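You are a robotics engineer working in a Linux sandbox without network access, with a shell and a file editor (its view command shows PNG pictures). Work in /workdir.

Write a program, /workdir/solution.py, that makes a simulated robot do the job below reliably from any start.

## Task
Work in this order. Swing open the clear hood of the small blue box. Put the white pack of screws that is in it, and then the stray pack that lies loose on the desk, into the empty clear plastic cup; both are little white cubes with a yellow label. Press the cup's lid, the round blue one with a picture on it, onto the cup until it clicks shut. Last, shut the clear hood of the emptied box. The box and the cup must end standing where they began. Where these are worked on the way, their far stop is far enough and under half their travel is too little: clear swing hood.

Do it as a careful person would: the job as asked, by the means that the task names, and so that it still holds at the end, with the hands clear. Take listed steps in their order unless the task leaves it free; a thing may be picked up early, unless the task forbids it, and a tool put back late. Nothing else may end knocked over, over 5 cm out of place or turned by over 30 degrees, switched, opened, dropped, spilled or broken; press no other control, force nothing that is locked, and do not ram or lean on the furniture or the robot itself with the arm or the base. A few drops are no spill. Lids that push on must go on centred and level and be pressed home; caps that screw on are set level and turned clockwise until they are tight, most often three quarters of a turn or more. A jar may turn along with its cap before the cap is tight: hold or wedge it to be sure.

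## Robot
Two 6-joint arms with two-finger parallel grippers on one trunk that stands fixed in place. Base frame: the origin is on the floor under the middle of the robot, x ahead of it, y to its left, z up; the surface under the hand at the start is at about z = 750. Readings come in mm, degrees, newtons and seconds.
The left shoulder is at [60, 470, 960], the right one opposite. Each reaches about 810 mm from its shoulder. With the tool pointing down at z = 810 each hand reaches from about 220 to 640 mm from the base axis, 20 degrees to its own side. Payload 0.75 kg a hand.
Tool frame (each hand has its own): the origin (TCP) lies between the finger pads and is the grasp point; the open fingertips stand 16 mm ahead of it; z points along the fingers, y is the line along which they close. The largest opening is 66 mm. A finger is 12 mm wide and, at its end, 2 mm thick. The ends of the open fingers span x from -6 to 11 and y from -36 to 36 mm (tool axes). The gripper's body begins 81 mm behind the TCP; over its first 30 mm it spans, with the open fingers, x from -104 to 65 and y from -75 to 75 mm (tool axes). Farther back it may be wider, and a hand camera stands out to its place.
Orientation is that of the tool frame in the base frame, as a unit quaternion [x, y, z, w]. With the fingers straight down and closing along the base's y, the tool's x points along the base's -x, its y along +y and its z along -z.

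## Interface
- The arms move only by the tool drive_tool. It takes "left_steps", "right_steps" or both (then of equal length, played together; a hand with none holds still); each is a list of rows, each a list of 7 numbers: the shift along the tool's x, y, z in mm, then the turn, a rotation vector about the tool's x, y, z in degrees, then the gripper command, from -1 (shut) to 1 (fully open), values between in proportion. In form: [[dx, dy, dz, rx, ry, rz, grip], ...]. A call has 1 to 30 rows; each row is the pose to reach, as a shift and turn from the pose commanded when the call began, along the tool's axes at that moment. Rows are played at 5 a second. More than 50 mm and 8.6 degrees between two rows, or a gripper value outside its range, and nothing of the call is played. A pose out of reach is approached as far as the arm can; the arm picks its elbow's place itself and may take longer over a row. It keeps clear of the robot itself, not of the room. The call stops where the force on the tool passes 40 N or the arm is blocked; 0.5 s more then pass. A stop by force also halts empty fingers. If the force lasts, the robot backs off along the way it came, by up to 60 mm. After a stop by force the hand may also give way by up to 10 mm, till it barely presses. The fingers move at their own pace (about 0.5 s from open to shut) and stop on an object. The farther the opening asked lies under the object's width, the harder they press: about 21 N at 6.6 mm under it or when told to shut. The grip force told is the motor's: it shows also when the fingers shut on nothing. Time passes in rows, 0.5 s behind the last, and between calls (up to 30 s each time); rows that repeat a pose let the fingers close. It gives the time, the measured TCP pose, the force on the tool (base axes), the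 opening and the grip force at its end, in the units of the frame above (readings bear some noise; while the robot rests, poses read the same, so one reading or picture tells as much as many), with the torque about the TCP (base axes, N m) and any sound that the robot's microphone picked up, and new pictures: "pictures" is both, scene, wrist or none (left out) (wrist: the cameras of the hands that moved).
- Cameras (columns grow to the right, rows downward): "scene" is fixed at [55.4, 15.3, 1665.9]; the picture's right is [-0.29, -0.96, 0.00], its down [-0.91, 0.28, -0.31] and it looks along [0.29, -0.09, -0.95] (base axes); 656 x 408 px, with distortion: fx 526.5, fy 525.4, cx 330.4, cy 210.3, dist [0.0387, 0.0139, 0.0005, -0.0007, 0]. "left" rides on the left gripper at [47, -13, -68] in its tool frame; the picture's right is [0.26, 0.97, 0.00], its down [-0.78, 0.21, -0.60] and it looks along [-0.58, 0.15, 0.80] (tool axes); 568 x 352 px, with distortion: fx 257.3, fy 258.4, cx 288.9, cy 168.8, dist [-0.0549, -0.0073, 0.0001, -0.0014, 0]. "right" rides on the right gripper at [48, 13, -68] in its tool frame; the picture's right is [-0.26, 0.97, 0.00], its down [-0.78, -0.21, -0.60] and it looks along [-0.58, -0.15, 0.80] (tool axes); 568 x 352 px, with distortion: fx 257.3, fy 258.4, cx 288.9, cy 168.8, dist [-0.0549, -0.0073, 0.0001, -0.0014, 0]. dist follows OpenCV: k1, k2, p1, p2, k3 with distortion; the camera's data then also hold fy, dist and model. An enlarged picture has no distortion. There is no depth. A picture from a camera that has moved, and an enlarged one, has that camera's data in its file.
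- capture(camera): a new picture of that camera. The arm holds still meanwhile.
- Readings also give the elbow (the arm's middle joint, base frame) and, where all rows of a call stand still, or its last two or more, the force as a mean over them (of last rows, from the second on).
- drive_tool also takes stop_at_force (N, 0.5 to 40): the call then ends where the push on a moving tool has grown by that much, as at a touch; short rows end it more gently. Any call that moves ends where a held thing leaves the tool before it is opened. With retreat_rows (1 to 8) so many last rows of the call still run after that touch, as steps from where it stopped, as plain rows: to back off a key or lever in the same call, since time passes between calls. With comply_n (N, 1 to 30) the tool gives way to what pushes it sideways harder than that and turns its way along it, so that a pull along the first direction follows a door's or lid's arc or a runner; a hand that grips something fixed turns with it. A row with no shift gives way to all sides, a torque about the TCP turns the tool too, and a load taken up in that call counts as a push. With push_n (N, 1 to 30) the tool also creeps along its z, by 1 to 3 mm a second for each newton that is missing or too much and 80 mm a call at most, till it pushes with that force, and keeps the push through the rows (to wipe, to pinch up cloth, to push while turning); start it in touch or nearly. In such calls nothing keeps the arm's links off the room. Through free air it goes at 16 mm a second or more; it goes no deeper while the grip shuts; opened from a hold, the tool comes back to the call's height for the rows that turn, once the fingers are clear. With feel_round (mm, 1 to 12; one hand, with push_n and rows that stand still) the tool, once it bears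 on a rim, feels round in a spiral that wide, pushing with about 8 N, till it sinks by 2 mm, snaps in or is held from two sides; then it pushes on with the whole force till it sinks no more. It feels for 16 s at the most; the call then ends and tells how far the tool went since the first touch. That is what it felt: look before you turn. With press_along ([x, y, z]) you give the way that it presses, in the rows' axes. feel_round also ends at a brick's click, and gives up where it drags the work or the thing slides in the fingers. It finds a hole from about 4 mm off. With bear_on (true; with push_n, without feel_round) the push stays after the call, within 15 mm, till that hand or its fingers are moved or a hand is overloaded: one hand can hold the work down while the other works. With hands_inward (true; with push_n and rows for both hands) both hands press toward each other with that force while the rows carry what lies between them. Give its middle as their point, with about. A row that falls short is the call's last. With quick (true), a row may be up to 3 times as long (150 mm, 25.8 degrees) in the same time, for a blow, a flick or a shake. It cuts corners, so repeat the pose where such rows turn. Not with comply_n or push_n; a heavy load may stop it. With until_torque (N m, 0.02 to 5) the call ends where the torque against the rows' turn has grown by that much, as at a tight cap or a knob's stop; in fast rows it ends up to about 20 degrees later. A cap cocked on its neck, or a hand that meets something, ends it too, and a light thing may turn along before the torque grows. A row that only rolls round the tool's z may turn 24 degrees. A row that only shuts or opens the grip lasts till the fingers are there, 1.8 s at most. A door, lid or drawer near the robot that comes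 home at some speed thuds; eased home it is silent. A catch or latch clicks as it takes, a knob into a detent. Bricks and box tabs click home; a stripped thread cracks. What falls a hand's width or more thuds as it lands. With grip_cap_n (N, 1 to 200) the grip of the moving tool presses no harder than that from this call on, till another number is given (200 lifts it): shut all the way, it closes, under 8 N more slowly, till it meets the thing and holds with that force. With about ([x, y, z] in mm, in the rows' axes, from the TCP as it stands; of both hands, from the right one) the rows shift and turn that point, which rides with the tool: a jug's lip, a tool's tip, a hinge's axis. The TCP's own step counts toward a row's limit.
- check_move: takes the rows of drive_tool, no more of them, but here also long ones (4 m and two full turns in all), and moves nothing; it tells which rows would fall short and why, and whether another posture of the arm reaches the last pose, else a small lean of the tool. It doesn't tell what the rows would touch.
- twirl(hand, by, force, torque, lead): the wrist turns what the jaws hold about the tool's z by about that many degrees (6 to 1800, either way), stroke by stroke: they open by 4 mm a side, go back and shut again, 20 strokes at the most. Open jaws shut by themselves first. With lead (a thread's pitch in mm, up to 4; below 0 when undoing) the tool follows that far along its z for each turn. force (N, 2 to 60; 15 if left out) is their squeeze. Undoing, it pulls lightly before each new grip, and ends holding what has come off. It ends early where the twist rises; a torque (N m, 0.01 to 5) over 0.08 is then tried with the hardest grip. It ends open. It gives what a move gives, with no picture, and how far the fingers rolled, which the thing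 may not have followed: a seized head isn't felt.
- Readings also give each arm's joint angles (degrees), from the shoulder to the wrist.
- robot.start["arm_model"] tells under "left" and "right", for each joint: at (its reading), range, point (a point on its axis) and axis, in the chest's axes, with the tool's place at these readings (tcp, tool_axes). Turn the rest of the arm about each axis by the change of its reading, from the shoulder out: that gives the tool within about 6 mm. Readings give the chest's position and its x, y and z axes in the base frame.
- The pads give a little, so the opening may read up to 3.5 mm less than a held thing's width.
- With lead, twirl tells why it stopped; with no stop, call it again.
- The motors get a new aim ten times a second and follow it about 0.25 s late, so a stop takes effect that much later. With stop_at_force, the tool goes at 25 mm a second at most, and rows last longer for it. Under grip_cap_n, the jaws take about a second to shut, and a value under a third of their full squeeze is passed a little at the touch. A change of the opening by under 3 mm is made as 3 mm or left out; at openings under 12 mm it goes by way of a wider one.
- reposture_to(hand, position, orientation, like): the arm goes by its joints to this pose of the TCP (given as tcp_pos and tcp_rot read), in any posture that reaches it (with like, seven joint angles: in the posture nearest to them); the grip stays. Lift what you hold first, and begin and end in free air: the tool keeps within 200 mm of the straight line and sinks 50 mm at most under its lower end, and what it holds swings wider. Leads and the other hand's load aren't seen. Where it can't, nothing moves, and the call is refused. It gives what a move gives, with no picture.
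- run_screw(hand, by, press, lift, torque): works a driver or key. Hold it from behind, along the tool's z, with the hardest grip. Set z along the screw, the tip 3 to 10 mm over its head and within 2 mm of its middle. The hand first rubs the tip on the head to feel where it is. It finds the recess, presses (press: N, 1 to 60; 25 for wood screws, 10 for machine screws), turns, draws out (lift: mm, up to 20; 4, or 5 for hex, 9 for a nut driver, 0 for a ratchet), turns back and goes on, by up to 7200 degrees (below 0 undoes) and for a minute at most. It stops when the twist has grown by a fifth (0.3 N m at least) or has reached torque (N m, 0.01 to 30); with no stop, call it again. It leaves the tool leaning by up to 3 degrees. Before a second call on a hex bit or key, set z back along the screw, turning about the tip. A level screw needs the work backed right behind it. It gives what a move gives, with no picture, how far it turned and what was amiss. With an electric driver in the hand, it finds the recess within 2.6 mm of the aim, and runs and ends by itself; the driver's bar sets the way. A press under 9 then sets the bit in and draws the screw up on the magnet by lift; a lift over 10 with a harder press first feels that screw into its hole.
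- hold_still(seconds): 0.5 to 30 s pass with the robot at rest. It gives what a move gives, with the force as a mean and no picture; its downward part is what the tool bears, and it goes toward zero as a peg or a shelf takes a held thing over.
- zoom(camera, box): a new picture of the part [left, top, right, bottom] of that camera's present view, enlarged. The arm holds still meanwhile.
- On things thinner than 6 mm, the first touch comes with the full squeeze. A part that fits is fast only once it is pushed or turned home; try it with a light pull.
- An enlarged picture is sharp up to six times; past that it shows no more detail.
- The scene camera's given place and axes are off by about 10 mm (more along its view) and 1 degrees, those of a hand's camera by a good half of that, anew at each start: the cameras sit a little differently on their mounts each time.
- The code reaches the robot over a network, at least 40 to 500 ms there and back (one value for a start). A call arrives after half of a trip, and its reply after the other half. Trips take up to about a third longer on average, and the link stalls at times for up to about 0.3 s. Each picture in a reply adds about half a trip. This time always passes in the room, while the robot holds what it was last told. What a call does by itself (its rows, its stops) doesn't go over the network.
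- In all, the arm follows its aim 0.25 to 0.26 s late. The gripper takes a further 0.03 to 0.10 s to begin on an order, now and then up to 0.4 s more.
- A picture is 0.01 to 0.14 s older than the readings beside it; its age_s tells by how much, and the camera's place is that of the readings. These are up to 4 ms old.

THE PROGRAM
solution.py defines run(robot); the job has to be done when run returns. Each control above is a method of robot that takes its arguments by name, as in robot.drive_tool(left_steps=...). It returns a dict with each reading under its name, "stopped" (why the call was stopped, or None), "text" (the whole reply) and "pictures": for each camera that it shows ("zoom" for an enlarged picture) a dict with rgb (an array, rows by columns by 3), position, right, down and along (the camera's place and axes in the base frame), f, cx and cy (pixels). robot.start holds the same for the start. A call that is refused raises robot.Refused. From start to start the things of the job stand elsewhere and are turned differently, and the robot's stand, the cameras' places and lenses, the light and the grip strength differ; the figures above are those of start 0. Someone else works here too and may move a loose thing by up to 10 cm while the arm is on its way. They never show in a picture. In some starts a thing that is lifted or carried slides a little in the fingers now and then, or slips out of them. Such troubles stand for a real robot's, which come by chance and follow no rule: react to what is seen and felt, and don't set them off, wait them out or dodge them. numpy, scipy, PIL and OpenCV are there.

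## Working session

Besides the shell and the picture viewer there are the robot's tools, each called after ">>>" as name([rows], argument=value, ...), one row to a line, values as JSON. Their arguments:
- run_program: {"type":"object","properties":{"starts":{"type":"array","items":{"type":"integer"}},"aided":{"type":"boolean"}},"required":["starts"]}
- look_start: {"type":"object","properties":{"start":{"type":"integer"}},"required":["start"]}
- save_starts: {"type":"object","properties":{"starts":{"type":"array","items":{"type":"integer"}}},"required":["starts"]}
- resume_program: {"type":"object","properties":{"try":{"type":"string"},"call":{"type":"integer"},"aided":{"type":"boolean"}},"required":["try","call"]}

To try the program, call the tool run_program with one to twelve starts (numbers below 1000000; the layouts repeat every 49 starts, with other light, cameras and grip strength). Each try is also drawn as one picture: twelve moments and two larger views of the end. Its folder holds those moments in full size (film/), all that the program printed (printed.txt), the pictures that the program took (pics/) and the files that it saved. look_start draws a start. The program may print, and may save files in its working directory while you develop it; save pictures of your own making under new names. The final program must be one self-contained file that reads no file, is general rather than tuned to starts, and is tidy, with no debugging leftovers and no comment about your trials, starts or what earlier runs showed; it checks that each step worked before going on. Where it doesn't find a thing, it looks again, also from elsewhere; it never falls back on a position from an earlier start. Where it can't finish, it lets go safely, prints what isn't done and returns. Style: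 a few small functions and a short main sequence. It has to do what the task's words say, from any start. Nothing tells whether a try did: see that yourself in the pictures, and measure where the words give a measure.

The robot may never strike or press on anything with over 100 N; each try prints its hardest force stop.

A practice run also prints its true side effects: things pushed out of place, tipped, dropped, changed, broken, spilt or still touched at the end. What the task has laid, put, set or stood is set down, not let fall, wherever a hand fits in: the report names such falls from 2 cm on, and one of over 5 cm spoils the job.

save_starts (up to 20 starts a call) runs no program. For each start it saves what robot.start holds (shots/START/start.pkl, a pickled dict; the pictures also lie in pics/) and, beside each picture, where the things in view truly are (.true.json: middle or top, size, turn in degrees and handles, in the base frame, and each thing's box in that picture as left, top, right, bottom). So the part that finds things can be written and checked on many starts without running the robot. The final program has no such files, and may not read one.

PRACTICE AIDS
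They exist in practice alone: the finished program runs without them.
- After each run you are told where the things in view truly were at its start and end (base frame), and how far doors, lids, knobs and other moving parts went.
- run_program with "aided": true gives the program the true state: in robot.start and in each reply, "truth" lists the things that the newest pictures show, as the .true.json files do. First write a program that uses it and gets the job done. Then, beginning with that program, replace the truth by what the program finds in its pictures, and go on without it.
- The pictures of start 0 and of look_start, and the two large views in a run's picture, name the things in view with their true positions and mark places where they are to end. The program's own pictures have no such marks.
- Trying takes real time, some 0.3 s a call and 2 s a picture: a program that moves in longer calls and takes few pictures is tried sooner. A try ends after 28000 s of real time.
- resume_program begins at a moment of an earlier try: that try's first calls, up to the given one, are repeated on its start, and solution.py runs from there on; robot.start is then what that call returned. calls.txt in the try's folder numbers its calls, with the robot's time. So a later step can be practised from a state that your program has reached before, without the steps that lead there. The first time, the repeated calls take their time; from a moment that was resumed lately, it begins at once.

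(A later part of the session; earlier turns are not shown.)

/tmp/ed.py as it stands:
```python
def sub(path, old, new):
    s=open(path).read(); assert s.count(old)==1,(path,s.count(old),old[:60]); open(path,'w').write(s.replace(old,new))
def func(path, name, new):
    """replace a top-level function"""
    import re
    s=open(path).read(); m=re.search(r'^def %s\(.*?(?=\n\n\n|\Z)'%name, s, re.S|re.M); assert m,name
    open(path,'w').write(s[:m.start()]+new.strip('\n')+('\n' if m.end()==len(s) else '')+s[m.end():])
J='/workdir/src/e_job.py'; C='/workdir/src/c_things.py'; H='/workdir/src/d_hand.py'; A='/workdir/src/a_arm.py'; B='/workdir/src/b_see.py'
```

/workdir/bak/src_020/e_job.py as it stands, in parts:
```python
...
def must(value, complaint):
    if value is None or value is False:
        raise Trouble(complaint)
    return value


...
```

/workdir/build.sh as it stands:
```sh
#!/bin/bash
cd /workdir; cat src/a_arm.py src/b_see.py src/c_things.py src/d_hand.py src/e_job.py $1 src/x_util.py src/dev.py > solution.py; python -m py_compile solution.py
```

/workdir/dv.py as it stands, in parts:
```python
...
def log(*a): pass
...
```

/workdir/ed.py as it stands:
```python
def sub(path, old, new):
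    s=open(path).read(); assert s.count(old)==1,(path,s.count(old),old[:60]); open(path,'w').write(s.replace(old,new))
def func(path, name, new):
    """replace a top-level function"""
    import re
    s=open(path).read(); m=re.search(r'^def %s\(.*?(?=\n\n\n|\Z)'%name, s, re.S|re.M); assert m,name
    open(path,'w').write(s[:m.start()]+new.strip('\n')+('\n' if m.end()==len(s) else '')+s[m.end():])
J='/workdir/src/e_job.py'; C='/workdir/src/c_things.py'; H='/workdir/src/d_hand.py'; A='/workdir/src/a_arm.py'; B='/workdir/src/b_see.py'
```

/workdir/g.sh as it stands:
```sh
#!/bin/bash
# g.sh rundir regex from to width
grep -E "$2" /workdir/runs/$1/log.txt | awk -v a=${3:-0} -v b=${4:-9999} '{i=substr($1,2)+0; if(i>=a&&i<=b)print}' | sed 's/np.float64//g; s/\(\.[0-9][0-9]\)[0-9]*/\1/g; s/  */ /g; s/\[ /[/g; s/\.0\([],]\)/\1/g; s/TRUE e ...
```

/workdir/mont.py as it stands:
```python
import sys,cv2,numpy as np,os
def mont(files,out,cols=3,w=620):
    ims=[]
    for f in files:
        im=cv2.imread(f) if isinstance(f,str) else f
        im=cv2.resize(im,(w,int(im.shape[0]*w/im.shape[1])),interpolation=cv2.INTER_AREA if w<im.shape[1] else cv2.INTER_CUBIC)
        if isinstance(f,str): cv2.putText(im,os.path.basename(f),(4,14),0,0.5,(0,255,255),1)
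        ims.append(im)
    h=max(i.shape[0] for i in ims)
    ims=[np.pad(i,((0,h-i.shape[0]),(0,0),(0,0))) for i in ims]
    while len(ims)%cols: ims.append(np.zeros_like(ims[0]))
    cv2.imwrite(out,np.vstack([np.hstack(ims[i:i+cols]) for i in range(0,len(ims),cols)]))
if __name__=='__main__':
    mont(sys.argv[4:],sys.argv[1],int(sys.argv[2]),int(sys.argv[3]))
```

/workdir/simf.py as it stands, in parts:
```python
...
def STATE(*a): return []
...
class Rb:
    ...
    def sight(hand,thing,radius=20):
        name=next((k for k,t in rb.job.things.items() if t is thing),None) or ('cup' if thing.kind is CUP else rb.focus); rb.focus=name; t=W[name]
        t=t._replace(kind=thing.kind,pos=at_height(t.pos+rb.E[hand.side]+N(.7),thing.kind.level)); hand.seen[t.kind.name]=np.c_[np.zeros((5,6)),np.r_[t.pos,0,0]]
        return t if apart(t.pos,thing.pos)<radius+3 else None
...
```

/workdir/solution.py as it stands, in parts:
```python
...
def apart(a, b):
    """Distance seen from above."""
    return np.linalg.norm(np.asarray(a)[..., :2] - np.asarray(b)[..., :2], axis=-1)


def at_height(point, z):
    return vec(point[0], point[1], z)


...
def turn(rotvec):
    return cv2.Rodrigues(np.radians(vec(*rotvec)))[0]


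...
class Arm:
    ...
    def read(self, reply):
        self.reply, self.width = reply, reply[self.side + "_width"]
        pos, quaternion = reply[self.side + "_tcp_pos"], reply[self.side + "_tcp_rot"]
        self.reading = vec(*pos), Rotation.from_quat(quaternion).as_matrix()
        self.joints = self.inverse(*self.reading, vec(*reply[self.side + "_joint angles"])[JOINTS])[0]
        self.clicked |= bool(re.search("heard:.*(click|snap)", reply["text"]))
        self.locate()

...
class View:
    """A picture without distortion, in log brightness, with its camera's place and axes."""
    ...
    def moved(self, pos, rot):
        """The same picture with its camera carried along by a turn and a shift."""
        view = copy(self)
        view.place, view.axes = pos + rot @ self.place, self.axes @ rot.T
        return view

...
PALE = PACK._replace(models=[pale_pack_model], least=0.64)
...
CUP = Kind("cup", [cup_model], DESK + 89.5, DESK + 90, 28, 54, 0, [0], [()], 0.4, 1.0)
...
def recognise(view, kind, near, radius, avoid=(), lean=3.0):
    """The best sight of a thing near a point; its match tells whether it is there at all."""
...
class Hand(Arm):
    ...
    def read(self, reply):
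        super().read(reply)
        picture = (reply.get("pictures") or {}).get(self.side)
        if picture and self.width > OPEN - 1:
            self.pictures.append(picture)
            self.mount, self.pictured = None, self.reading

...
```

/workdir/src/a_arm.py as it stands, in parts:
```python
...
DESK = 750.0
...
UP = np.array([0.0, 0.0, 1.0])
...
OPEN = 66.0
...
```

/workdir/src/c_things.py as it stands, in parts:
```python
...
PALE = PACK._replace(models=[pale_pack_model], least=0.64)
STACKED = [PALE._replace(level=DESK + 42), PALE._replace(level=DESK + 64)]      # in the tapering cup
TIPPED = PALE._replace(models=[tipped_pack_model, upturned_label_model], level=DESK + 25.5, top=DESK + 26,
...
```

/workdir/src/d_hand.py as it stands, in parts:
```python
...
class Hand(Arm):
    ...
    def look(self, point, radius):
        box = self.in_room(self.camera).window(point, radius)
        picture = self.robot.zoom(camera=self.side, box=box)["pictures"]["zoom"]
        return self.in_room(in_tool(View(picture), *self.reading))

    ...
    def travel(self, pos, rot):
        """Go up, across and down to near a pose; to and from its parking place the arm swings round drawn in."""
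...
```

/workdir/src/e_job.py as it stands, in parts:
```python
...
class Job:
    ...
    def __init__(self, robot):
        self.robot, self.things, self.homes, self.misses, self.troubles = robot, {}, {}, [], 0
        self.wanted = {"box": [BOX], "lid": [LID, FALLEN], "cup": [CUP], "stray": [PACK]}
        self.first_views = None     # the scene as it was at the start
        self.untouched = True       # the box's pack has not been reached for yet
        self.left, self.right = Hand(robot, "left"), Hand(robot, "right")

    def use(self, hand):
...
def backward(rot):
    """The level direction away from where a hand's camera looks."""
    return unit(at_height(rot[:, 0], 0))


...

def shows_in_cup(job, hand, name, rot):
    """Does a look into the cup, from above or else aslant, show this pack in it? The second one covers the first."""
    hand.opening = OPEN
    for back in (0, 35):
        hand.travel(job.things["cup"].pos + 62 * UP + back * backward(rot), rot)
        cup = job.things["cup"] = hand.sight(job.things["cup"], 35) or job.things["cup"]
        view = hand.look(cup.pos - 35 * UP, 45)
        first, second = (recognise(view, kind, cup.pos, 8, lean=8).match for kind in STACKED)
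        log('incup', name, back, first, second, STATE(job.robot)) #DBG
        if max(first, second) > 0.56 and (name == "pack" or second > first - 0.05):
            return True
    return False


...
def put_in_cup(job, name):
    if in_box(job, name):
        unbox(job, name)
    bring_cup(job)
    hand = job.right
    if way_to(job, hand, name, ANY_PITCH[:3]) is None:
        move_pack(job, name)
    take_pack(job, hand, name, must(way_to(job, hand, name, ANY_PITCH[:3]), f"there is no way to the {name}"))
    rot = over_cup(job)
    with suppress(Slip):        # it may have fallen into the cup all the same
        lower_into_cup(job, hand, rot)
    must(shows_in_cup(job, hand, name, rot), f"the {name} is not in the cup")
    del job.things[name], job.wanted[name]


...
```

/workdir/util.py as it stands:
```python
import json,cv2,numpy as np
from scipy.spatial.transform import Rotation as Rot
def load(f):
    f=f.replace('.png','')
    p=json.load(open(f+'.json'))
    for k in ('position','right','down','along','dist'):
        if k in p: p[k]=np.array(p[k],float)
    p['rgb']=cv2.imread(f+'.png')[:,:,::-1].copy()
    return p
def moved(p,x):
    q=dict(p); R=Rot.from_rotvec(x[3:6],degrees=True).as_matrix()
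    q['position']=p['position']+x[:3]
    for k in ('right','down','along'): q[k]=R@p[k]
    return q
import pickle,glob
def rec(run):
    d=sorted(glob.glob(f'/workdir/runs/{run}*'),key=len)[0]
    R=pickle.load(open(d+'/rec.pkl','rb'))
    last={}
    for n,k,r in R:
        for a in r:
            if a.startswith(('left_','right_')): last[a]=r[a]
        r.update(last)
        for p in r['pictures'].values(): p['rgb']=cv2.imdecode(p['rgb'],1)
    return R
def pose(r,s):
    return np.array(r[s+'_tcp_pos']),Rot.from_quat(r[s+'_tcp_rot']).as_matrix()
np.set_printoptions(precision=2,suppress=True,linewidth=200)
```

>>> run_program(starts=[1353,1402,1393,1386,1442,1381,1373,1375], aided=true)

```text
start 1353: the program ran to its end; ended at 459 s after 254 calls; force stops 0; side effects: none; picture: runs/068_start1353/film.png
truly, at the start (base frame, mm): clear swing hood middle [518.0, 25.0, 803.0], turned to -0.0 degrees (shut 0.0, open 72.0); sealed pack of screws middle [517.0, 25.0, 765.0], turned -90.0 degrees; clear water cup middle [457.0, -217.0, 795.0], turned -51.0 degrees; sealed pack of screws middle [355.0, -293.0, 761.0], turned 66.0 degrees; blue cup lid middle [480.0, -300.0, 863.0], turned -90.0 degrees; white talc bottle middle [480.0, -300.0, 803.0], turned -90.0 degrees; warmer switch middle [537.0, 664.0, 783.0], slid to -0.0 (shut 0.0, open 16.0); screen warmer middle [620.0, 730.0, 785.0], turned -90.0 degrees; loudspeaker module middle [584.0, -218.0, 755.0], turned -87.0 degrees; used tissue wad middle [646.0, -251.0, 753.0]; short side strap middle [572.0, -509.0, 757.0]; white phone battery middle [633.0, -196.0, 755.0], turned -87.0 degrees; green main board middle [666.0, -350.0, 755.0], turned 112.0 degrees; opened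 grey phone middle [647.0, -195.0, 753.0], turned -87.0 degrees; black head mount plate middle [574.0, -544.0, 758.0], turned -86.0 degrees; blue opening pick middle [579.0, 886.0, 750.0], turned -100.0 degrees
truly, at the end (base frame, mm): clear swing hood middle [517.0, 27.0, 803.0], turned to -0.0 degrees (shut 0.0, open 72.0); clear water cup middle [456.0, -221.0, 795.0], turned -48.0 degrees; blue bottle cap middle [588.0, 229.0, 1061.0], turned -50.0 degrees; white talc bottle cap middle [480.0, -300.0, 855.0], turned -90.0 degrees; black head mount plate middle [574.0, -544.0, 758.0], turned -86.0 degrees; short side strap middle [572.0, -509.0, 757.0]; large water bottle middle [588.0, 229.0, 907.0], turned -50.0 degrees; white talc bottle middle [480.0, -300.0, 803.0], turned -90.0 degrees; warmer switch middle [537.0, 664.0, 783.0], slid to -0.0 (shut 0.0, open 16.0); black head strap middle [618.0, -546.0, 759.0]
truly, parts that move: clear swing hood turns from 0 (shut) to 72 (open) degrees: -0 at the start, -0 to 72 on the way, -0 at the end; warmer switch slides from 0 (shut) to 16 (open) mm: -0 at the start, -0 to -0 on the way, -0 at the end; watch bracelet end turns from 0 (shut) to 100 (open) degrees: -0 at the start, -0 to -0 on the way, -0 at the end
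Done.

start 1402: the program ran to its end; ended at 557 s after 255 calls; force stops 0; side effects: none; picture: runs/068_start1402/film.png
truly, at the start (base frame, mm): clear swing hood middle [518.0, 25.0, 803.0], turned to -0.0 degrees (shut 0.0, open 72.0); sealed pack of screws middle [517.0, 25.0, 765.0], turned -90.0 degrees; clear water cup middle [457.0, -217.0, 795.0], turned -51.0 degrees; sealed pack of screws middle [355.0, -293.0, 761.0], turned 66.0 degrees; blue cup lid middle [480.0, -300.0, 863.0], turned -90.0 degrees; white talc bottle middle [480.0, -300.0, 803.0], turned -90.0 degrees; large water bottle middle [588.0, 229.0, 907.0], turned -50.0 degrees; blue swing-hood box middle [529.0, 25.0, 772.0], turned -90.0 degrees; short side strap middle [572.0, -509.0, 757.0]; loudspeaker module middle [584.0, -218.0, 755.0], turned -87.0 degrees; black head mount plate middle [574.0, -545.0, 758.0], turned -86.0 degrees; green main board middle [666.0, -350.0, 755.0], turned 112.0 degrees; used tissue wad middle [646.0, -251.0, 753.0]; black head strap middle [618.0, -547.0, 759.0]; white phone battery middle [633.0, -196.0, 755.0], turned -87.0 degrees; opened grey phone middle [647.0, -195.0, 753.0], turned -87.0 degrees
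truly, at the end (base frame, mm): clear swing hood middle [516.0, 31.0, 803.0], turned to -0.0 degrees (shut 0.0, open 72.0); sealed pack of screws middle [454.0, -219.0, 781.0], turned -68.0 degrees; clear water cup middle [455.0, -219.0, 795.0], turned -43.0 degrees; white talc bottle cap middle [480.0, -300.0, 855.0], turned -90.0 degrees; black head mount plate middle [574.0, -545.0, 758.0], turned -86.0 degrees; short side strap middle [572.0, -509.0, 757.0]; large water bottle middle [588.0, 229.0, 907.0], turned -50.0 degrees; white talc bottle middle [480.0, -300.0, 803.0], turned -90.0 degrees; black head strap middle [618.0, -547.0, 759.0]
truly, parts that move: clear swing hood turns from 0 (shut) to 72 (open) degrees: -0 at the start, -0 to 72 on the way, -0 at the end; watch bracelet end turns from 0 (shut) to 100 (open) degrees: -0 at the start, -0 to -0 on the way, -0 at the end
Done.

start 1393: the program ran to its end; ended at 923 s after 411 calls; force stops 0; side effects: none; picture: runs/068_start1393/film.png
truly, at the start (base frame, mm): clear swing hood middle [518.0, 25.0, 803.0], turned to -0.0 degrees (shut 0.0, open 72.0); sealed pack of screws middle [517.0, 25.0, 765.0], turned -90.0 degrees; clear water cup middle [494.0, -132.0, 795.0], turned 92.0 degrees; sealed pack of screws middle [373.0, -368.0, 761.0], turned 169.0 degrees; blue bottle cap middle [588.0, 229.0, 1061.0], turned -50.0 degrees; blue cup lid middle [480.0, -300.0, 863.0], turned -90.0 degrees; large water bottle middle [588.0, 229.0, 907.0], turned -50.0 degrees; blue swing-hood box middle [529.0, 25.0, 772.0], turned -90.0 degrees; white talc bottle middle [480.0, -300.0, 803.0], turned -90.0 degrees
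truly, at the end (base frame, mm): clear swing hood middle [529.0, 21.0, 797.0], turned to 71.7 degrees (shut 0.0, open 72.0); clear water cup middle [490.0, -136.0, 795.0], turned 91.0 degrees; sealed pack of screws middle [491.0, -137.0, 791.0], turned -47.0 degrees; blue cup lid middle [480.0, -300.0, 863.0], turned -90.0 degrees; black head mount plate middle [574.0, -544.0, 758.0], turned -86.0 degrees; large water bottle middle [588.0, 229.0, 907.0], turned -50.0 degrees; short side strap middle [572.0, -509.0, 757.0]; white talc bottle middle [480.0, -300.0, 803.0], turned -90.0 degrees; black head strap middle [618.0, -546.0, 759.0]
truly, parts that move: clear swing hood turns from 0 (shut) to 72 (open) degrees: -0 at the start, -0 to 72 on the way, 71.7 at the end; watch bracelet end turns from 0 (shut) to 100 (open) degrees: -0 at the start, -0 to -0 on the way, -0 at the end
Trouble: the pack has slipped from the fingers
Trouble: the stray is not in the cup
The stray does not show.
The stray does not show.
Trouble: a thing is not to be seen
The stray does not show.
The stray does not show.
Trouble: a thing is not to be seen
The stray does not show.
Trouble: a thing is not to be seen
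The stray does not show.
The stray does not show.
Trouble: a thing is not to be seen
The stray does not show.
Trouble: a thing is not to be seen
Not done: put the stray pack into the cup, press the lid onto the cup, bring the cup back, shut the hood, leave the cup where it began

start 1386: the program ran to its end; ended at 483 s after 237 calls; force stops 0; side effects: none; picture: runs/068_start1386/film.png
truly, at the start (base frame, mm): clear swing hood middle [518.0, 25.0, 803.0], turned to -0.0 degrees (shut 0.0, open 72.0); sealed pack of screws middle [517.0, 25.0, 765.0], turned -90.0 degrees; clear water cup middle [446.0, -169.0, 795.0], turned -120.0 degrees; sealed pack of screws middle [307.0, -135.0, 761.0], turned -130.0 degrees; large water bottle middle [588.0, 229.0, 907.0], turned -50.0 degrees; blue swing-hood box middle [529.0, 25.0, 772.0], turned -90.0 degrees; blue cup lid middle [480.0, -300.0, 863.0], turned -90.0 degrees; white talc bottle middle [480.0, -300.0, 803.0], turned -90.0 degrees; red precision screwdriver middle [659.0, -96.0, 754.0], turned -131.0 degrees
truly, at the end (base frame, mm): clear swing hood middle [519.0, 28.0, 803.0], turned to -0.0 degrees (shut 0.0, open 72.0); clear water cup middle [447.0, -168.0, 795.0], turned -119.0 degrees; white talc bottle cap middle [480.0, -300.0, 855.0], turned -90.0 degrees; black head mount plate middle [574.0, -545.0, 758.0], turned -86.0 degrees; short side strap middle [572.0, -509.0, 757.0]; large water bottle middle [588.0, 229.0, 907.0], turned -50.0 degrees; white talc bottle middle [480.0, -300.0, 803.0], turned -90.0 degrees; black head strap middle [618.0, -547.0, 759.0]
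truly, parts that move: clear swing hood turns from 0 (shut) to 72 (open) degrees: -0 at the start, -0 to 72 on the way, -0 at the end; watch bracelet end turns from 0 (shut) to 100 (open) degrees: -0 at the start, -0 to -0 on the way, -0 at the end
Done.

start 1442: the program ran to its end; ended at 552 s after 236 calls; force stops 0; side effects: none; picture: runs/068_start1442/film.png
truly, at the start (base frame, mm): clear swing hood middle [518.0, 25.0, 803.0], turned to -0.0 degrees (shut 0.0, open 72.0); sealed pack of screws middle [517.0, 25.0, 765.0], turned -90.0 degrees; clear water cup middle [494.0, -132.0, 795.0], turned 92.0 degrees; sealed pack of screws middle [373.0, -368.0, 761.0], turned 169.0 degrees; large water bottle middle [588.0, 229.0, 907.0], turned -50.0 degrees; blue swing-hood box middle [529.0, 25.0, 772.0], turned -90.0 degrees; blue cup lid middle [480.0, -300.0, 863.0], turned -90.0 degrees; white talc bottle middle [480.0, -300.0, 803.0], turned -90.0 degrees; red precision screwdriver middle [659.0, -96.0, 754.0], turned -131.0 degrees
truly, at the end (base frame, mm): clear swing hood middle [518.0, 30.0, 803.0], turned to -0.0 degrees (shut 0.0, open 72.0); white talc bottle cap middle [480.0, -300.0, 855.0], turned -90.0 degrees; black head mount plate middle [574.0, -545.0, 758.0], turned -86.0 degrees; large water bottle middle [588.0, 229.0, 907.0], turned -50.0 degrees; short side strap middle [572.0, -509.0, 757.0]; white talc bottle middle [480.0, -300.0, 803.0], turned -90.0 degrees
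truly, parts that move: clear swing hood turns from 0 (shut) to 72 (open) degrees: -0 at the start, -0 to 72 on the way, -0 at the end; warmer switch slides from 0 (shut) to 16 (open) mm: -0 at the start, -0 to -0 on the way, -0 at the end; watch bracelet end turns from 0 (shut) to 100 (open) degrees: -0 at the start, -0 to -0 on the way, -0 at the end
Done.

start 1381: the program ran to its end; ended at 567 s after 288 calls; force stops 0; side effects: none; picture: runs/068_start1381/film.png
truly, at the start (base frame, mm): clear swing hood middle [518.0, 75.0, 803.0], turned to -0.0 degrees (shut 0.0, open 72.0); sealed pack of screws middle [517.0, 75.0, 765.0], turned -90.0 degrees; clear water cup middle [408.0, -180.0, 795.0], turned -30.0 degrees; sealed pack of screws middle [308.0, -332.0, 761.0], turned -63.0 degrees; blue cup lid middle [480.0, -250.0, 863.0], turned -90.0 degrees; white talc bottle middle [480.0, -250.0, 803.0], turned -90.0 degrees; blue swing-hood box middle [529.0, 75.0, 772.0], turned -90.0 degrees; large water bottle middle [588.0, 279.0, 907.0], turned -50.0 degrees; short side strap middle [572.0, -459.0, 757.0]; black head mount plate middle [574.0, -494.0, 758.0], turned -86.0 degrees; loudspeaker module middle [584.0, -168.0, 755.0], turned -87.0 degrees; black head strap middle [618.0, -496.0, 759.0]; red precision screwdriver middle [659.0, -46.0, 754.0], turned -131.0 degrees; green main board middle [666.0, -300.0, 755.0], turned 112.0 degrees; used tissue wad middle [646.0, -201.0, 753.0]; white phone battery middle [633.0, -146.0, 755.0], turned -87.0 degrees
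truly, at the end (base frame, mm): clear swing hood middle [516.0, 77.0, 803.0], turned to -0.0 degrees (shut 0.0, open 72.0); clear water cup middle [407.0, -179.0, 795.0], turned -29.0 degrees; large water bottle middle [588.0, 279.0, 907.0], turned -50.0 degrees; black head mount plate middle [574.0, -494.0, 758.0], turned -86.0 degrees; short side strap middle [572.0, -459.0, 757.0]; white talc bottle cap middle [480.0, -250.0, 855.0], turned -90.0 degrees
truly, parts that move: clear swing hood turns from 0 (shut) to 72 (open) degrees: -0 at the start, -0 to 72 on the way, -0 at the end; watch bracelet end turns from 0 (shut) to 100 (open) degrees: -0 at the start, -0 to -0 on the way, -0 at the end
Trouble: the stray is not where it was
Done.

start 1373: the program ran to its end; ended at 657 s after 366 calls; force stops 0; side effects: none; picture: runs/068_start1373/film.png
truly, at the start (base frame, mm): clear swing hood middle [468.0, 25.0, 803.0], turned to -0.0 degrees (shut 0.0, open 72.0); sealed pack of screws middle [467.0, 25.0, 765.0], turned -90.0 degrees; clear water cup middle [378.0, -58.0, 795.0], turned 158.0 degrees; sealed pack of screws middle [237.0, -280.0, 761.0], turned -103.0 degrees; blue bottle cap middle [538.0, 229.0, 1061.0], turned -50.0 degrees; blue cup lid middle [430.0, -300.0, 863.0], turned -90.0 degrees; large water bottle middle [538.0, 229.0, 907.0], turned -50.0 degrees; white talc bottle middle [430.0, -300.0, 803.0], turned -90.0 degrees; blue swing-hood box middle [479.0, 25.0, 772.0], turned -90.0 degrees; loudspeaker module middle [534.0, -218.0, 755.0], turned -87.0 degrees
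truly, at the end (base frame, mm): clear swing hood middle [471.0, 30.0, 803.0], turned to -0.0 degrees (shut 0.0, open 72.0); clear water cup middle [377.0, -57.0, 795.0], turned 155.0 degrees; black head mount plate middle [524.0, -544.0, 758.0], turned -86.0 degrees; white talc bottle cap middle [430.0, -300.0, 855.0], turned -90.0 degrees; short side strap middle [522.0, -509.0, 757.0]; large water bottle middle [538.0, 229.0, 907.0], turned -50.0 degrees; black head strap middle [568.0, -546.0, 759.0]; white talc bottle middle [430.0, -300.0, 803.0], turned -90.0 degrees; light blue taped cable middle [536.0, -703.0, 713.0]
truly, parts that move: clear swing hood turns from 0 (shut) to 72 (open) degrees: -0 at the start, -0 to 72 on the way, -0 at the end; watch bracelet end turns from 0 (shut) to 100 (open) degrees: -0 at the start, -0 to -0 on the way, -0 at the end; warmer switch slides from 0 (shut) to 16 (open) mm: -0 at the start, -0 to -0 on the way, -0 at the end
Trouble: the pack is not where it was
Done.

start 1375: the program ran to its end; ended at 527 s after 284 calls; force stops 1, the hardest at 40 N; side effects: none; picture: runs/068_start1375/film.png
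truly, at the start (base frame, mm): clear swing hood middle [568.0, 175.0, 803.0], turned to -0.0 degrees (shut 0.0, open 72.0); sealed pack of screws middle [567.0, 175.0, 765.0], turned -90.0 degrees; clear water cup middle [306.0, 51.0, 795.0], turned -2.0 degrees; sealed pack of screws middle [405.0, -132.0, 761.0], turned 112.0 degrees; blue cup lid middle [530.0, -150.0, 863.0], turned -90.0 degrees; white talc bottle middle [530.0, -150.0, 803.0], turned -90.0 degrees; blue bottle cap middle [638.0, 379.0, 1061.0], turned -50.0 degrees; loudspeaker module middle [634.0, -68.0, 755.0], turned -87.0 degrees; large water bottle middle [638.0, 379.0, 907.0], turned -50.0 degrees; blue swing-hood box middle [579.0, 175.0, 772.0], turned -90.0 degrees
truly, at the end (base frame, mm): clear swing hood middle [567.0, 174.0, 803.0], turned to -0.0 degrees (shut 0.0, open 72.0); clear water cup middle [305.0, 51.0, 795.0], turned 0.0 degrees; sealed pack of screws middle [306.0, 50.0, 803.0], turned 65.0 degrees; blue bottle cap middle [638.0, 379.0, 1061.0], turned -50.0 degrees; large water bottle middle [638.0, 379.0, 907.0], turned -50.0 degrees; blue cup lid middle [305.0, 51.0, 840.0], turned -44.0 degrees
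truly, parts that move: clear swing hood turns from 0 (shut) to 72 (open) degrees: -0 at the start, -0 to 72 on the way, -0 at the end; watch bracelet end turns from 0 (shut) to 100 (open) degrees: -0 at the start, -0 to -0 on the way, -0 at the end
Trouble: the pack is not where it was
Done.
```

```bash
cd /workdir; ./g.sh 068_start1393 "drop|incup|TROUBLE|STOP|SOUND|grip|survey (stray|pack)" 90 300 260 | head -50; python au.py 068
```

```text
[97] left grip 41.1 200 -> 41.0 0.0
[117] right grip 0 16 -> 25.5 14.0
[118] STOPPED stopped in row 9 (right hand): the held thing left the tool; the commanded pose is now the measured one
[118] TROUBLE the pack has slipped from the fingers [('hood', 71.7, [516, 21, 788]), ('screws', [371, 12, 763], 90), ('cup', [494, -132, 795], 0), ('screws', [373, -368, 761], 0), ('lid', [480, -300, 863], 0)]
[132] survey stray 771.5 [374.4 -387.4 772.7] [75.1 76.4 95.1 95.2 97.9 98. ] e [1.4 -19.4] 
[132] survey pack 775.5 [371.5 0.7 776.8] [62.1 63.1 75.1 76.4 95.1 95.2] e [0.5 -11.3] 
[158] right grip 0 16 -> 21.3 14.0
[167] drop [('hood', 71.7, [516, 21, 788]), ('screws', [494, -131, 835], 90), ('cup', [494, -132, 795], 0), ('screws', [373, -368, 761], 0), ('lid', [480, -300, 863], 0)]
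[168] right grip 27.3 200 -> 27.4 0.0
[169] right grip 13.4 200 -> 13.3 0.1
[173] incup pack 0 0.87 0.58 [('hood', 71.7, [516, 21, 788]), ('screws', [492, -135, 767], 90), ('cup', [492, -135, 795], 0), ('screws', [373, -368, 761], 0), ('lid', [480, -300, 863], 0)]
[185] right grip 0 16 -> 25.1 13.8
[196] drop [('hood', 71.7, [516, 21, 788]), ('screws', [492, -135, 767], 90), ('cup', [492, -135, 795], 0), ('screws', [492, -131, 832], 6), ('lid', [480, -300, 863], 0)]
[197] right grip 31.1 200 -> 31.2 0.0
[198] right grip 17.2 200 -> 17.1 0.0
[202] incup stray 0 0.96 0.85 [('hood', 71.7, [516, 21, 788]), ('screws', [490, -136, 767], 90), ('cup', [490, -136, 795], 0), ('screws', [491, -137, 791], 0), ('lid', [480, -300, 863], 0)]
[205] incup stray 35 0.85 0.62 [('hood', 71.7, [516, 21, 788]), ('screws', [490, -136, 767], 90), ('cup', [490, -136, 795], 0), ('screws', [491, -137, 791], 0), ('lid', [480, -300, 863], 0)]
[205] TROUBLE the stray is not in the cup [('hood', 71.7, [516, 21, 788]), ('screws', [490, -136, 767], 90), ('cup', [490, -136, 795], 0), ('screws', [491, -137, 791], 0), ('lid', [480, -300, 863], 0)]
[218] survey stray 775.5 [505.2 68.8 775.5] [48.4 48.6 60.8 61.8 62.4 63.5] e [14.2 205.8] 
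[250] survey stray 771.5 [580.7 -255.4 771.7] [37. 38.2 38.7 45.3 46.5 47.1] e [89.7 -118.4] 
[250] TROUBLE a thing is not to be seen [('hood', 71.7, [516, 21, 788]), ('cup', [490, -136, 795], 0), ('screws', [491, -137, 791], 0), ('lid', [480, -300, 863], 0)]
[262] survey stray 775.5 [505.1 68.7 775.4] [48.4 48.4 62.3 62.5 63.2 64. ] e [14.1 205.7] 
[294] survey stray 771.5 [510.4 -322.1 771.8] [38. 39.8 40.2 45.1 46.8 47. ] e [19.4 -185.1] 
[294] TROUBLE a thing is not to be seen [('hood', 71.7, [516, 21, 788]), ('cup', [490, -136, 795], 0), ('screws', [491, -137, 791], 0), ('lid', [480, -300, 863], 0)]
068_start1353 lift 1.0 tilt {'cup': 2, 'lid': 2} off {'cup': 4, 'box': 2} lid [([0, 2, 46], 1)] press ['12'] ['203:snap', '243:click'] []
068_start1373 lift 1.0 tilt {'box': 2} off {'box': 5} lid [([0, 0, 46], 0)] press ['16'] ['289:snap', '328:click'] [('148', 'the pack is not where it was ')]
068_start1375 lift 1.0 tilt {} off {} lid [([0, 1, 48], 0)] press ['16'] ['233:snap', '273:click', '273:STOP'] [('102', 'the pack is not where it was ')]
068_start1381 lift 0 tilt {} off {'box': 2} lid [([1, 0, 46], 1)] press ['19'] ['237:snap', '277:click'] [('137', 'the stray is not where it was ')]
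068_start1386 lift 0 tilt {'lid': 4} off {'box': 4} lid [([0, 0, 45], 0)] press [] ['185:snap', '226:click'] []
068_start1393 lift 0 tilt {} off {'cup': 5, 'box': 7} lid [] press [] [] [('118', 'the pack has slipped from the fingers '), ('205', 'the stray is not in the cup '), ('250', 'a thing is not to be seen '), ('294', 'a thing is not to be seen '), ('329', 'a thing is not to be seen '), ('373', 'a thing is not to be seen '), ('408', 'a thing is not to be seen ')]
068_start1402 lift 2.0 tilt {'cup': 3, 'lid': 2, 'box': 2} off {'cup': 2, 'box': 7} lid [([-1, -2, 47], 2)] press ['16'] ['204:snap', '244:click'] []
068_start1442 lift 2.0 tilt {'box': 2} off {'cup': 3, 'box': 6} lid [([0, 0, 45], 0)] press [] ['181:snap', '225:click'] []
```

```bash
cd /workdir && cat dv.py | head -30; cat > t50.py <<'E'
import sys,glob,re,os,pickle
from dv import *
import solution as S
from multiprocessing import Pool
def one(d):
    ev=[(int(m[1]),m[2],int(m[3])) for m in re.finditer(r'\[(\d+)\] incup (\w+) (\d+)',open(d+'/log.txt').read())]
    if not ev: return []
    R=rec(os.path.basename(d)); out=[]
    for i,name,back in ev:
        T=R[i][2].get('truth') or []
        cup=[t for t in T if t['name']=='clear water cup']
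        if not cup or cup[0]['centre'][2]>800: continue
        c=np.array(cup[0]['centre'],float); P=[t for t in T if 'pack' in t['name'] and S.apart(t['centre'],c)<20]
        v0,v=S.View(R[i-1][2]['pictures']['zoom']),S.View(R[i][2]['pictures']['zoom'])
        s=S.recognise(v0,S.CUP,c,35)
        if s.match<.3: continue
        r=S.turn(np.degrees(np.cross(s.rot[:,2],S.UP))); p=S.at_height(c,S.CUP.level)
        v=v.moved(p-r@s.pos,r); v.light=None; v.channels={k:x.astype(np.float32) for k,x in v.channels.items() if k!='red'}
        out.append((d[5:],name,back,v,p,[(t['centre'][2],t['tilt']) for t in P]))
    return out
if __name__=='__main__':
    D=[d for d in sorted(glob.glob('runs/0[56]*_start*')) if os.path.exists(d+'/log.txt') and d>'runs/053']
    with Pool(2) as p: L=sum(p.map(one,D,1),[])
    pickle.dump(L,open('/tmp/incup.pkl','wb')); print(len(D),len(L))
E
export OMP_NUM_THREADS=1; time python t50.py; ls -la /tmp/incup.pkl
```

```text
import sys,os,copy,time
from util import *
from mont import mont
def log(*a): pass
for f in ('a_arm','b_see','c_things'):
    if os.path.exists(f'/workdir/src/{f}.py'): exec(open(f'/workdir/src/{f}.py').read())
def tr(r,name): return [t for t in r['truth'] if t['name']==name]
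def draw(pic,v,feats,scale=1.5,gain=1.4):
    im=np.clip((np.exp(v.light[...,::-1])-12)*gain,0,255).astype(np.uint8)
    im=cv2.resize(im,None,fx=scale,fy=scale,interpolation=cv2.INTER_CUBIC)
    for f in feats:
        P=f[1] if isinstance(f,tuple) else f
        for p in v.pixel(P.reshape(-1,2,3)).mean(1):
            if np.isfinite(p).all() and abs(p).max()<5000: cv2.circle(im,(int(round((p[0]+.5)*scale-.5)),int(round((p[1]+.5)*scale-.5))),1,(0,0,255),-1)
    return im
def show(v,model,s,scale=1.5,gain=1.2): 
    return draw(0,v,[e.pieces@s.rot.T+s.pos for e in model((v.place-s.pos)@s.rot,*s.extra)],scale,gain)
def toolview(r,c):
    v=View(r['pictures'][c]);t,R=pose(r,c); v.place=R.T@(v.place-t); v.axes=v.axes@R; return v
def calib(R,c):
    P=[r for n,k,r in R if c in r['pictures'] and r[c+'_width']>65]
    pic=dict(P[0]['pictures'][c]); pic['rgb']=np.mean([r['pictures'][c]['rgb'] for r in P],0).astype(np.float32)
    t,o=pose(P[0],c); v=View(pic).moved(-o.T@t,o.T)
    S=[snap(v,finger_model,vec(x,y,z),np.eye(3),[6,6,6,.4,.4,.4],12) for x in (-8,0,8) for y in (-8,0,8) for z in (-7,7)]
    return max(S,key=lambda s:s.match)
def cview(r,c,m,key='zoom'):
    t,o=pose(r,c)
    return View(r['pictures'][key]).moved(-o.T@t,o.T).moved(-m.rot.T@m.pos,m.rot.T).moved(t,o)
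87 196
-rw-r--r-- 1 agent agent 312723867 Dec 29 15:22 /tmp/incup.pkl
real	0m27.946s
user	0m51.970s
sys	0m1.978s
```

```bash
cd /workdir && cat > t51.py <<'E'
import pickle,sys
import numpy as np
import solution as S
from multiprocessing import Pool
L=pickle.load(open('/tmp/incup.pkl','rb'))
LV=list(range(22,72,7))
def one(i):
    d,name,back,v,p,P=L[i]
    return [(lambda s:(s.match,s.pos[2]-750))(S.recognise(v,S.PALE._replace(level=750+l),p,8,lean=8)) for l in LV]
if __name__=='__main__':
    with Pool(2) as p: R=np.array(p.map(one,range(len(L))))
    pickle.dump((LV,R,[(d,n,b,P) for d,n,b,_,_,P in L]),open('/tmp/incup_r.pkl','wb'))
E
export OMP_NUM_THREADS=1; time python t51.py; cat > t52.py <<'E'
import pickle,numpy as np
np.set_printoptions(precision=2,suppress=True,linewidth=200)
LV,R,M=pickle.load(open('/tmp/incup_r.pkl','rb'))
rows=[]
for r,(d,n,b,P) in zip(R,M):
    top=max([z+(13 if 60<t<120 else 11) for z,t in P],default=750)-750
    k=r[:,0].argmax(); rows.append((d,n,b,top,LV[k],r[k,1],r[k,0],r[:,0],P))
for n in('pack','stray'):
    A=np.array([(x[3],x[4],x[5],x[5]-x[3],x[6]) for x in rows if x[1]==n and x[2]==0]); print(n,len(A)); print(np.percentile(A,[0,2,10,50,90,98,100],axis=0))
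for x in rows:
    if abs(x[5]-x[3])>6 or x[6]<.65 or '1393' in x[0]: print(x[0],x[1],x[2],'true',x[3],'lv',x[4],'z %.1f'%x[5],x[7],x[8])
E
python t52.py
```

```text
pack 87
[[ 30.    22.    21.11 -16.89   0.81]
 [ 42.    22.    27.91 -13.59   0.85]
 [ 43.    36.    38.96  -4.1    0.91]
 [ 43.    36.    41.6   -1.72   0.96]
 [ 44.    43.    44.41   1.35   0.97]
 [ 44.    50.    52.33   8.61   0.98]
 [ 45.    57.    63.48  19.48   0.98]]
stray 84
[[ 52.    43.    47.4  -16.6    0.67]
 [ 64.    47.62  51.14 -10.69   0.81]
 [ 64.    57.    59.51  -4.59   0.93]
 [ 65.    57.    62.56  -1.8    0.97]
 [ 65.    64.    69.98   5.09   0.98]
 [ 65.34  71.    71.99   7.59   0.99]
 [ 66.    71.    72.73   7.73   0.99]]
053_start1204 pack 35 true 45.0 lv 50 z 53.8 [0.49 0.71 0.7  0.83 0.85 0.83 0.74 0.51] [(784.0, 3)]
053_start1204 stray 35 true 65.0 lv 64 z 71.3 [0.42 0.45 0.32 0.51 0.78 0.79 0.96 0.95] [(782.0, 5), (804.0, 5)]
053_start1206 stray 35 true 65.0 lv 64 z 72.0 [0.45 0.4  0.46 0.47 0.47 0.71 0.96 0.96] [(782.0, 5), (804.0, 5)]
053_start1207 stray 0 true 64.0 lv 57 z 56.1 [0.34 0.33 0.37 0.44 0.41 0.67 0.65 0.5 ] [(781.0, 6), (803.0, 6)]
053_start1207 stray 35 true 64.0 lv 57 z 56.1 [0.35 0.36 0.25 0.39 0.54 0.89 0.82 0.81] [(781.0, 6), (803.0, 6)]
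053_start1211 stray 35 true 65.0 lv 57 z 58.3 [0.38 0.4  0.43 0.5  0.45 0.87 0.86 0.81] [(782.0, 7), (804.0, 7)]
055_start1216 pack 0 true 44.0 lv 22 z 28.2 [0.95 0.95 0.94 0.85 0.68 0.66 0.64 0.6 ] [(783.0, 7)]
055_start1216 stray 0 true 64.0 lv 43 z 47.4 [0.36 0.38 0.43 0.96 0.96 0.95 0.77 0.75] [(781.0, 7), (803.0, 7)]
055_start1217 pack 0 true 44.0 lv 50 z 52.2 [0.54 0.66 0.89 0.97 0.97 0.96 0.95 0.93] [(783.0, 2)]
055_start1218 pack 0 true 43.0 lv 43 z 49.1 [0.54 0.61 0.91 0.97 0.97 0.94 0.94 0.8 ] [(782.0, 4)]
055_start1221 pack 0 true 43.0 lv 29 z 30.3 [0.97 0.97 0.97 0.92 0.92 0.89 0.77 0.62] [(782.0, 6)]
055_start1221 stray 0 true 64.0 lv 57 z 57.7 [0.48 0.48 0.53 0.94 0.98 0.98 0.97 0.9 ] [(781.0, 6), (803.0, 6)]
056_start1224 pack 0 true 43.0 lv 50 z 52.6 [0.65 0.67 0.8  0.95 0.96 0.95 0.92 0.71] [(782.0, 5)]
060_start1252 pack 0 true 44.0 lv 57 z 63.5 [0.53 0.65 0.67 0.72 0.73 0.95 0.95 0.95] [(783.0, 7)]
060_start1256 pack 0 true 42.0 lv 29 z 33.6 [0.11 0.9  0.89 0.78 0.77 0.76 0.71 0.58] [(781.0, 6)]
063_start1284 stray 0 true 65.0 lv 71 z 72.5 [0.39 0.41 0.44 0.44 0.49 0.79 0.77 0.82] [(782.0, 6), (804.0, 6)]
063_start1293 stray 0 true 65.0 lv 64 z 71.7 [0.5  0.55 0.54 0.55 0.54 0.97 0.98 0.98] [(782.0, 5), (804.0, 5)]
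063_start1298 pack 0 true 44.0 lv 29 z 36.2 [0.71 0.91 0.9  0.9  0.85 0.66 0.62 0.59] [(783.0, 6)]
064_start1332 pack 0 true 44.0 lv 22 z 27.1 [0.96 0.95 0.93 0.72 0.66 0.69 0.67 0.58] [(783.0, 6)]
064_start1332 stray 0 true 64.0 lv 43 z 49.0 [0.43 0.24 0.81 0.95 0.95 0.73 0.74 0.66] [(781.0, 6), (803.0, 6)]
064_start1337 stray 0 true 64.0 lv 64 z 71.7 [0.39 0.37 0.48 0.48 0.48 0.77 0.97 0.97] [(781.0, 5), (803.0, 5)]
067_start1353 stray 0 true 64.0 lv 64 z 71.0 [0.31 0.32 0.34 0.34 0.6  0.92 0.97 0.97] [(781.0, 6), (803.0, 6)]
068_start1353 stray 0 true 64.0 lv 64 z 71.2 [0.17 0.48 0.48 0.56 0.71 0.73 0.96 0.95] [(781.0, 7), (803.0, 7)]
068_start1375 stray 0 true 64.0 lv 50 z 55.5 [0.39 0.41 0.37 0.94 0.95 0.94 0.88 0.88] [(781.0, 7), (803.0, 7)]
068_start1386 stray 0 true 65.0 lv 71 z 72.7 [0.32 0.47 0.42 0.49 0.57 0.9  0.96 0.97] [(782.0, 7), (804.0, 7)]
068_start1393 pack 0 true 30.0 lv 22 z 21.1 [0.96 0.92 0.84 0.87 0.67 0.58 0.57 0.4 ] [(767.0, 90)]
068_start1393 stray 0 true 52.0 lv 50 z 52.3 [0.54 0.58 0.71 0.96 0.96 0.96 0.93 0.71] [(767.0, 90), (791.0, 0)]
068_start1393 stray 35 true 52.0 lv 43 z 47.7 [0.44 0.68 0.69 0.85 0.84 0.82 0.65 0.63] [(767.0, 90), (791.0, 0)]
real	0m46.174s
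user	1m28.355s
sys	0m0.960s
```

```bash
cd /workdir && cat >> t52.py <<'E'
print('-----')
for use in ([0,1,2,3,4,5,6,7],[1,3,5,7],[1,3,6],[0,2,4,6],[3,6]):
    Z={}
    for r,(d,n,b,P) in zip(R,M):
        k=use[r[use,0].argmax()]; Z[d,n,b]=r[k]
    D=[(Z[d,'stray',0][1]-z[1],d) for (d,n,b),z in Z.items() if n=='pack' and b==0 and (d,'stray',0) in Z]
    N=[Z[d,n,35][1]-z[1] for (d,n,b),z in Z.items() if b==0 and (d,n,35) in Z]
    print([LV[u] for u in use],np.percentile([x for x,_ in D],[0,2,10,50,90,100]),[(round(x),d[9:]) for x,d in sorted(D)[:3]],'null',np.percentile(N,[0,10,50,90,100]),'minmatch',min(z[0] for z in Z.values()).round(2))
E
python t52.py | sed -n '/-----/,$p'
```

```text
-----
[22, 29, 36, 43, 50, 57, 64, 71] [16.59 17.07 18.58 20.89 26.33 31.15] [(17, '1375'), (17, '1207'), (17, '1220')] null [-4.51 -3.18 -0.02  3.84  8.26] minmatch 0.67
[29, 43, 57, 71] [15.86 16.97 17.91 20.2  25.52 28.96] [(16, '1211'), (17, '1224'), (17, '1220')] null [-5.69 -3.93 -0.12  4.95  8.96] minmatch 0.67
[29, 43, 64] [13.96 17.41 18.84 20.83 24.74 29.12] [(14, '1375'), (17, '1211'), (18, '1216')] null [-4.54 -3.22 -0.08  5.54 10.17] minmatch 0.65
[22, 36, 50, 64] [15.17 16.63 19.43 21.47 25.56 31.15] [(15, '1203'), (16, '1224'), (17, '1364')] null [-3.61 -2.97 -0.04  7.57 10.33] minmatch 0.61
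[43, 64] [ 7.12  9.29 18.27 20.57 24.02 26.97] [(7, '1332'), (8, '1393'), (10, '1216')] null [-4.44 -2.97 -0.4   5.03 10.17] minmatch 0.65
```

```bash
cd /workdir && cat > /tmp/e.py <<'E'
exec(open('/workdir/ed.py').read())
sub(C,"STACKED = [PALE._replace(level=DESK + 42), PALE._replace(level=DESK + 64)]      # in the tapering cup",
      "STACKED = [PALE._replace(level=DESK + height) for height in (29, 43, 57, 71)]       # in the tapering cup")
func(J,'shows_in_cup','''def shows_in_cup(job, hand, rot):
    """Does a look into the cup, from above or else aslant, show a pack on top of what it held before?"""
    hand.opening = OPEN
    for back in (0, 35):
        hand.travel(job.things["cup"].pos + 62 * UP + back * backward(rot), rot)
        cup = job.things["cup"] = hand.sight(job.things["cup"], 35) or job.things["cup"]
        view = hand.look(cup.pos - 35 * UP, 45)
        top = max((recognise(view, kind, cup.pos, 8, lean=8) for kind in STACKED), key=lambda sight: sight.match)
        log('incup', 'pack' if job.heap == DESK else 'stray', back, top.match, top.pos[2], top.pos[2] - job.heap, STATE(job.robot)) #DBG
        if top.match > 0.6 and top.pos[2] > job.heap + 11:
            job.heap = top.pos[2]
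            return True
    return False
''')
sub(J,"must(shows_in_cup(job, hand, name, rot),","must(shows_in_cup(job, hand, rot),")
sub(J,"""        self.untouched = True       # the box's pack has not been reached for yet
""","""        self.untouched = True       # the box's pack has not been reached for yet
        self.heap = DESK            # how high the packs lie in the cup
""")
E
python /tmp/e.py && ./build.sh; grep -n "def shows_in_cup" -A16 src/e_job.py | tail -4; cat > /tmp/q.py <<'E'
import pickle,sys
import numpy as np
from scipy.spatial.transform import Rotation as Ro
for d,side,rng in (('068_start1393','right',range(115,119)),('064_start1334','left',range(126,131))):
  r=pickle.load(open(f'runs/{d}/rec.pkl','rb')); print(d)
  for i in rng:
    n,k,x=r[i]
    if n!='drive_tool': continue
    T=[t for t in x.get('truth') or [] if 'pack' in t['name']]
    p=np.array(x[side+'_tcp_pos']); R=Ro.from_quat(x[side+'_tcp_rot']).as_matrix()
    t=min(T,key=lambda t:np.linalg.norm(t['centre']-p))
    print(i,len(k[side+'_steps']),p,x[side+'_width'],x[side+'_gripper_force'],t['centre'],t['tilt'],((t['centre']-p)@R).round(1))
E
python /tmp/q.py; grep -l "has slipped" runs/0*/printed.txt | tr '\n' ' '
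```

```text
483-
484-
485-def lower_into_cup(job, hand, rot):
486-    """Let the held pack go inside the cup's mouth, as deep as the fingers fit.
068_start1393
115 2 [385.6   2.1 793.2] 44.1 0.0 [389.0, 13.0, 761.0] 0 [ 2.3 10.2 32.5]
116 5 [391.9   8.  778.1] 44.1 0.1 [389.0, 13.0, 761.0] 0 [ 6.1  5.4 16.1]
117 9 [392.9   7.9 778.1] 25.5 14.0 [390.0, 13.0, 761.0] 0 [ 6.   5.5 16.1]
118 10 [377.6   3.5 818.5] 0.0 9.6 [371.0, 12.0, 763.0] 90 [18.1 10.1 52.6]
064_start1334
126 7 [453.4  86.4 778.1] 39.6 0.0 [458.0, 76.0, 765.0] 0 [  8.5 -10.9  10.5]
127 9 [454.8  85.7 778. ] 25.3 13.6 [459.0, 76.0, 766.0] 1 [  7.8 -10.1   9.6]
128 15 [404.1  87.5 812.5] 25.3 14.1 [408.0, 78.0, 800.0] 1 [ 8.5 -9.9  9.5]
129 6 [401.1  89.8 878.4] 25.3 13.8 [405.0, 79.0, 866.0] 12 [  5.9 -11.4  11. ]
130 5 [400.1  90.3 933.2] 0.0 10.1 [254.0, 220.0, 761.0] 180 [227.5 124.6  22.8]
runs/035_start10/printed.txt runs/035_start11/printed.txt runs/035_start39/printed.txt runs/036_start10/printed.txt runs/036_start11/printed.txt runs/036_start39/printed.txt runs/037_start11/printed.txt runs/037_start13/printed.txt runs/037_start48/printed.txt runs/038_start11/printed.txt runs/038_start13/printed.txt runs/038_start48/printed.txt runs/064_start1334/printed.txt runs/068_start1393/printed.txt 
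```

```bash
cd /workdir && ./g.sh 068_start1393 "." 108 119 200; ./g.sh 068_start1393 "." 145 160 200 | grep -v -- "-> *\["
```

```text
[108] right move [363.8 -5.2 858.4] err [-3.9 1.3 1.3] [-0.3 -0. 0.4] F [-11.3 -17.9 0.5] w 66.1
[109] right sight pack [387.5 6.3 769.7] [-2.1 0.5 12.9] [] 0.77
[109] -> [388.5 6.9 771.5] off [0. -0.1 0.3 0.9 -0.8 -6.9] e [-0.5 -6.1] 
[110] right move [377.3 3.9 815. ] err [-0.2 2.3 -1.1] [-0.2 0.3 -0.1] F [-12.2 -19.5 2.7] w 66.1
[111] right sight pack [389.4 8.8 769.5] [-2.8 -0.4 19.8] [] 0.66
[111] -> [390.6 10.7 771.5] off [0. -0.1 0.5 0.8 -1.5 -5.6] e [1.6 -2.3] 
[112] right move [384.7 8.7 796.6] err [-0.7 1.5 -1.8] [-0. 0.3 0.1] F [-10.5 -15.6 4. ] w 44.1
[113] right move [384.7 8.7 796.6] err [0.6 1.3 -2. ] [0.2 0.1 -0.3] F [0.7 3.2 -0.9] w 44.1
[114] right move [384.7 8.7 796.6] err [0.6 1.2 -3.8] [0.4 -0. 0.1] F [11. 18.9 -3.3] w 44.1
[115] right move [384.7 8.7 796.6] err [-0.2 -2.6 -4.2] [-0.8 0.3 -0.1] F [1.8 2.6 -5.7] w 44.1
[116] right move [389.6 10.4 777.3] err [1.2 1.6 0.2] [0.5 -0.3 0.1] F [-4.1 -7.1 4.7] w 44.1
[117] right grip 0 16 -> 25.5 14.0
[118] STOPPED stopped in row 9 (right hand): the held thing left the tool; the commanded pose is now the measured one
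[118] TROUBLE the pack has slipped from the fingers [('hood', 71.7, [516, 21, 788]), ('screws', [371, 12, 763], 90), ('cup', [494, -132, 795], 0), ('screws', [373, -368, 761], 0), ('lid', [480, -300, 
[119] right move [362. 2.9 875.7] err [0.2 0.1 -0.3] [-0.2 -0.2 0.4] F [4.6 8.2 -6.8] w 0.0
[145] right swing [370.4 -231.9 1010. ] err [-1. 0.6 1.6] low 1010.0
[146] right move [370.4 -231.9 1010. ] err [-0.7 1.1 1.5] [0.2 0.2 -0.2] F [-13.7 -9.8 -7.1] w 66.1
[147] right sight cup [481.4 -135.3 841.1] [-0.4 -1. -0. ] [] 0.73
[148] right swing [371.8 -32.3 935.5] err [0.7 2. 1.1] low 935.5
[149] right move [371.8 -32.3 935.5] err [-1. 1. 0.3] [-0.1 -0.3 0.4] F [17.6 27.1 4.1] w 66.1
[150] right sight pack [369.1 2. 775.9] [-1. -1.2 -45.4] [] 0.98
[151] right move [364.4 -5.5 865.5] err [0.1 1.6 3.9] [-0. -0.4 -0.4] F [-6.4 -10.1 2.7] w 66.1
[152] right sight pack [371.4 5.3 775.3] [-1.9 -0.8 -45.6] [] 0.97
[153] right move [368.3 -0.1 820.5] err [0.2 1. 1.6] [0.2 -0.1 0.1] F [-11.1 -15.7 2.4] w 66.1
[154] right sight pack [373.3 8.3 775.6] [-1.6 -0.2 -47.4] [] 0.97
[155] right move [371. 10.8 801. ] err [-0.5 -2.7 -1.2] [-0.1 0.2 0.1] F [-16.6 -25.5 1.4] w 46.4
[156] right move [371. 10.8 801. ] err [0.3 -0.7 -0.7] [-0.3 0.1 0.2] F [-16.2 -27.4 0.6] w 43.3
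[157] right move [371. 10.8 781. ] err [-0. 1.7 -0.6] [-0.1 -0.3 0.1] F [-1.9 -6. 3.9] w 43.3
[158] right grip 0 16 -> 21.3 14.0
[159] right move [371. 10.8 831. ] err [-1.3 0.3 -3.9] [-0.2 -0. 0.2] F [-1.8 -2.7 -8.8] w 21.3
[160] right move [351.4 -17.3 930. ] err [0.8 -2.3 -0.3] [0. 0. -0.3] F [15.8 23.1 0.4] w 21.3
```

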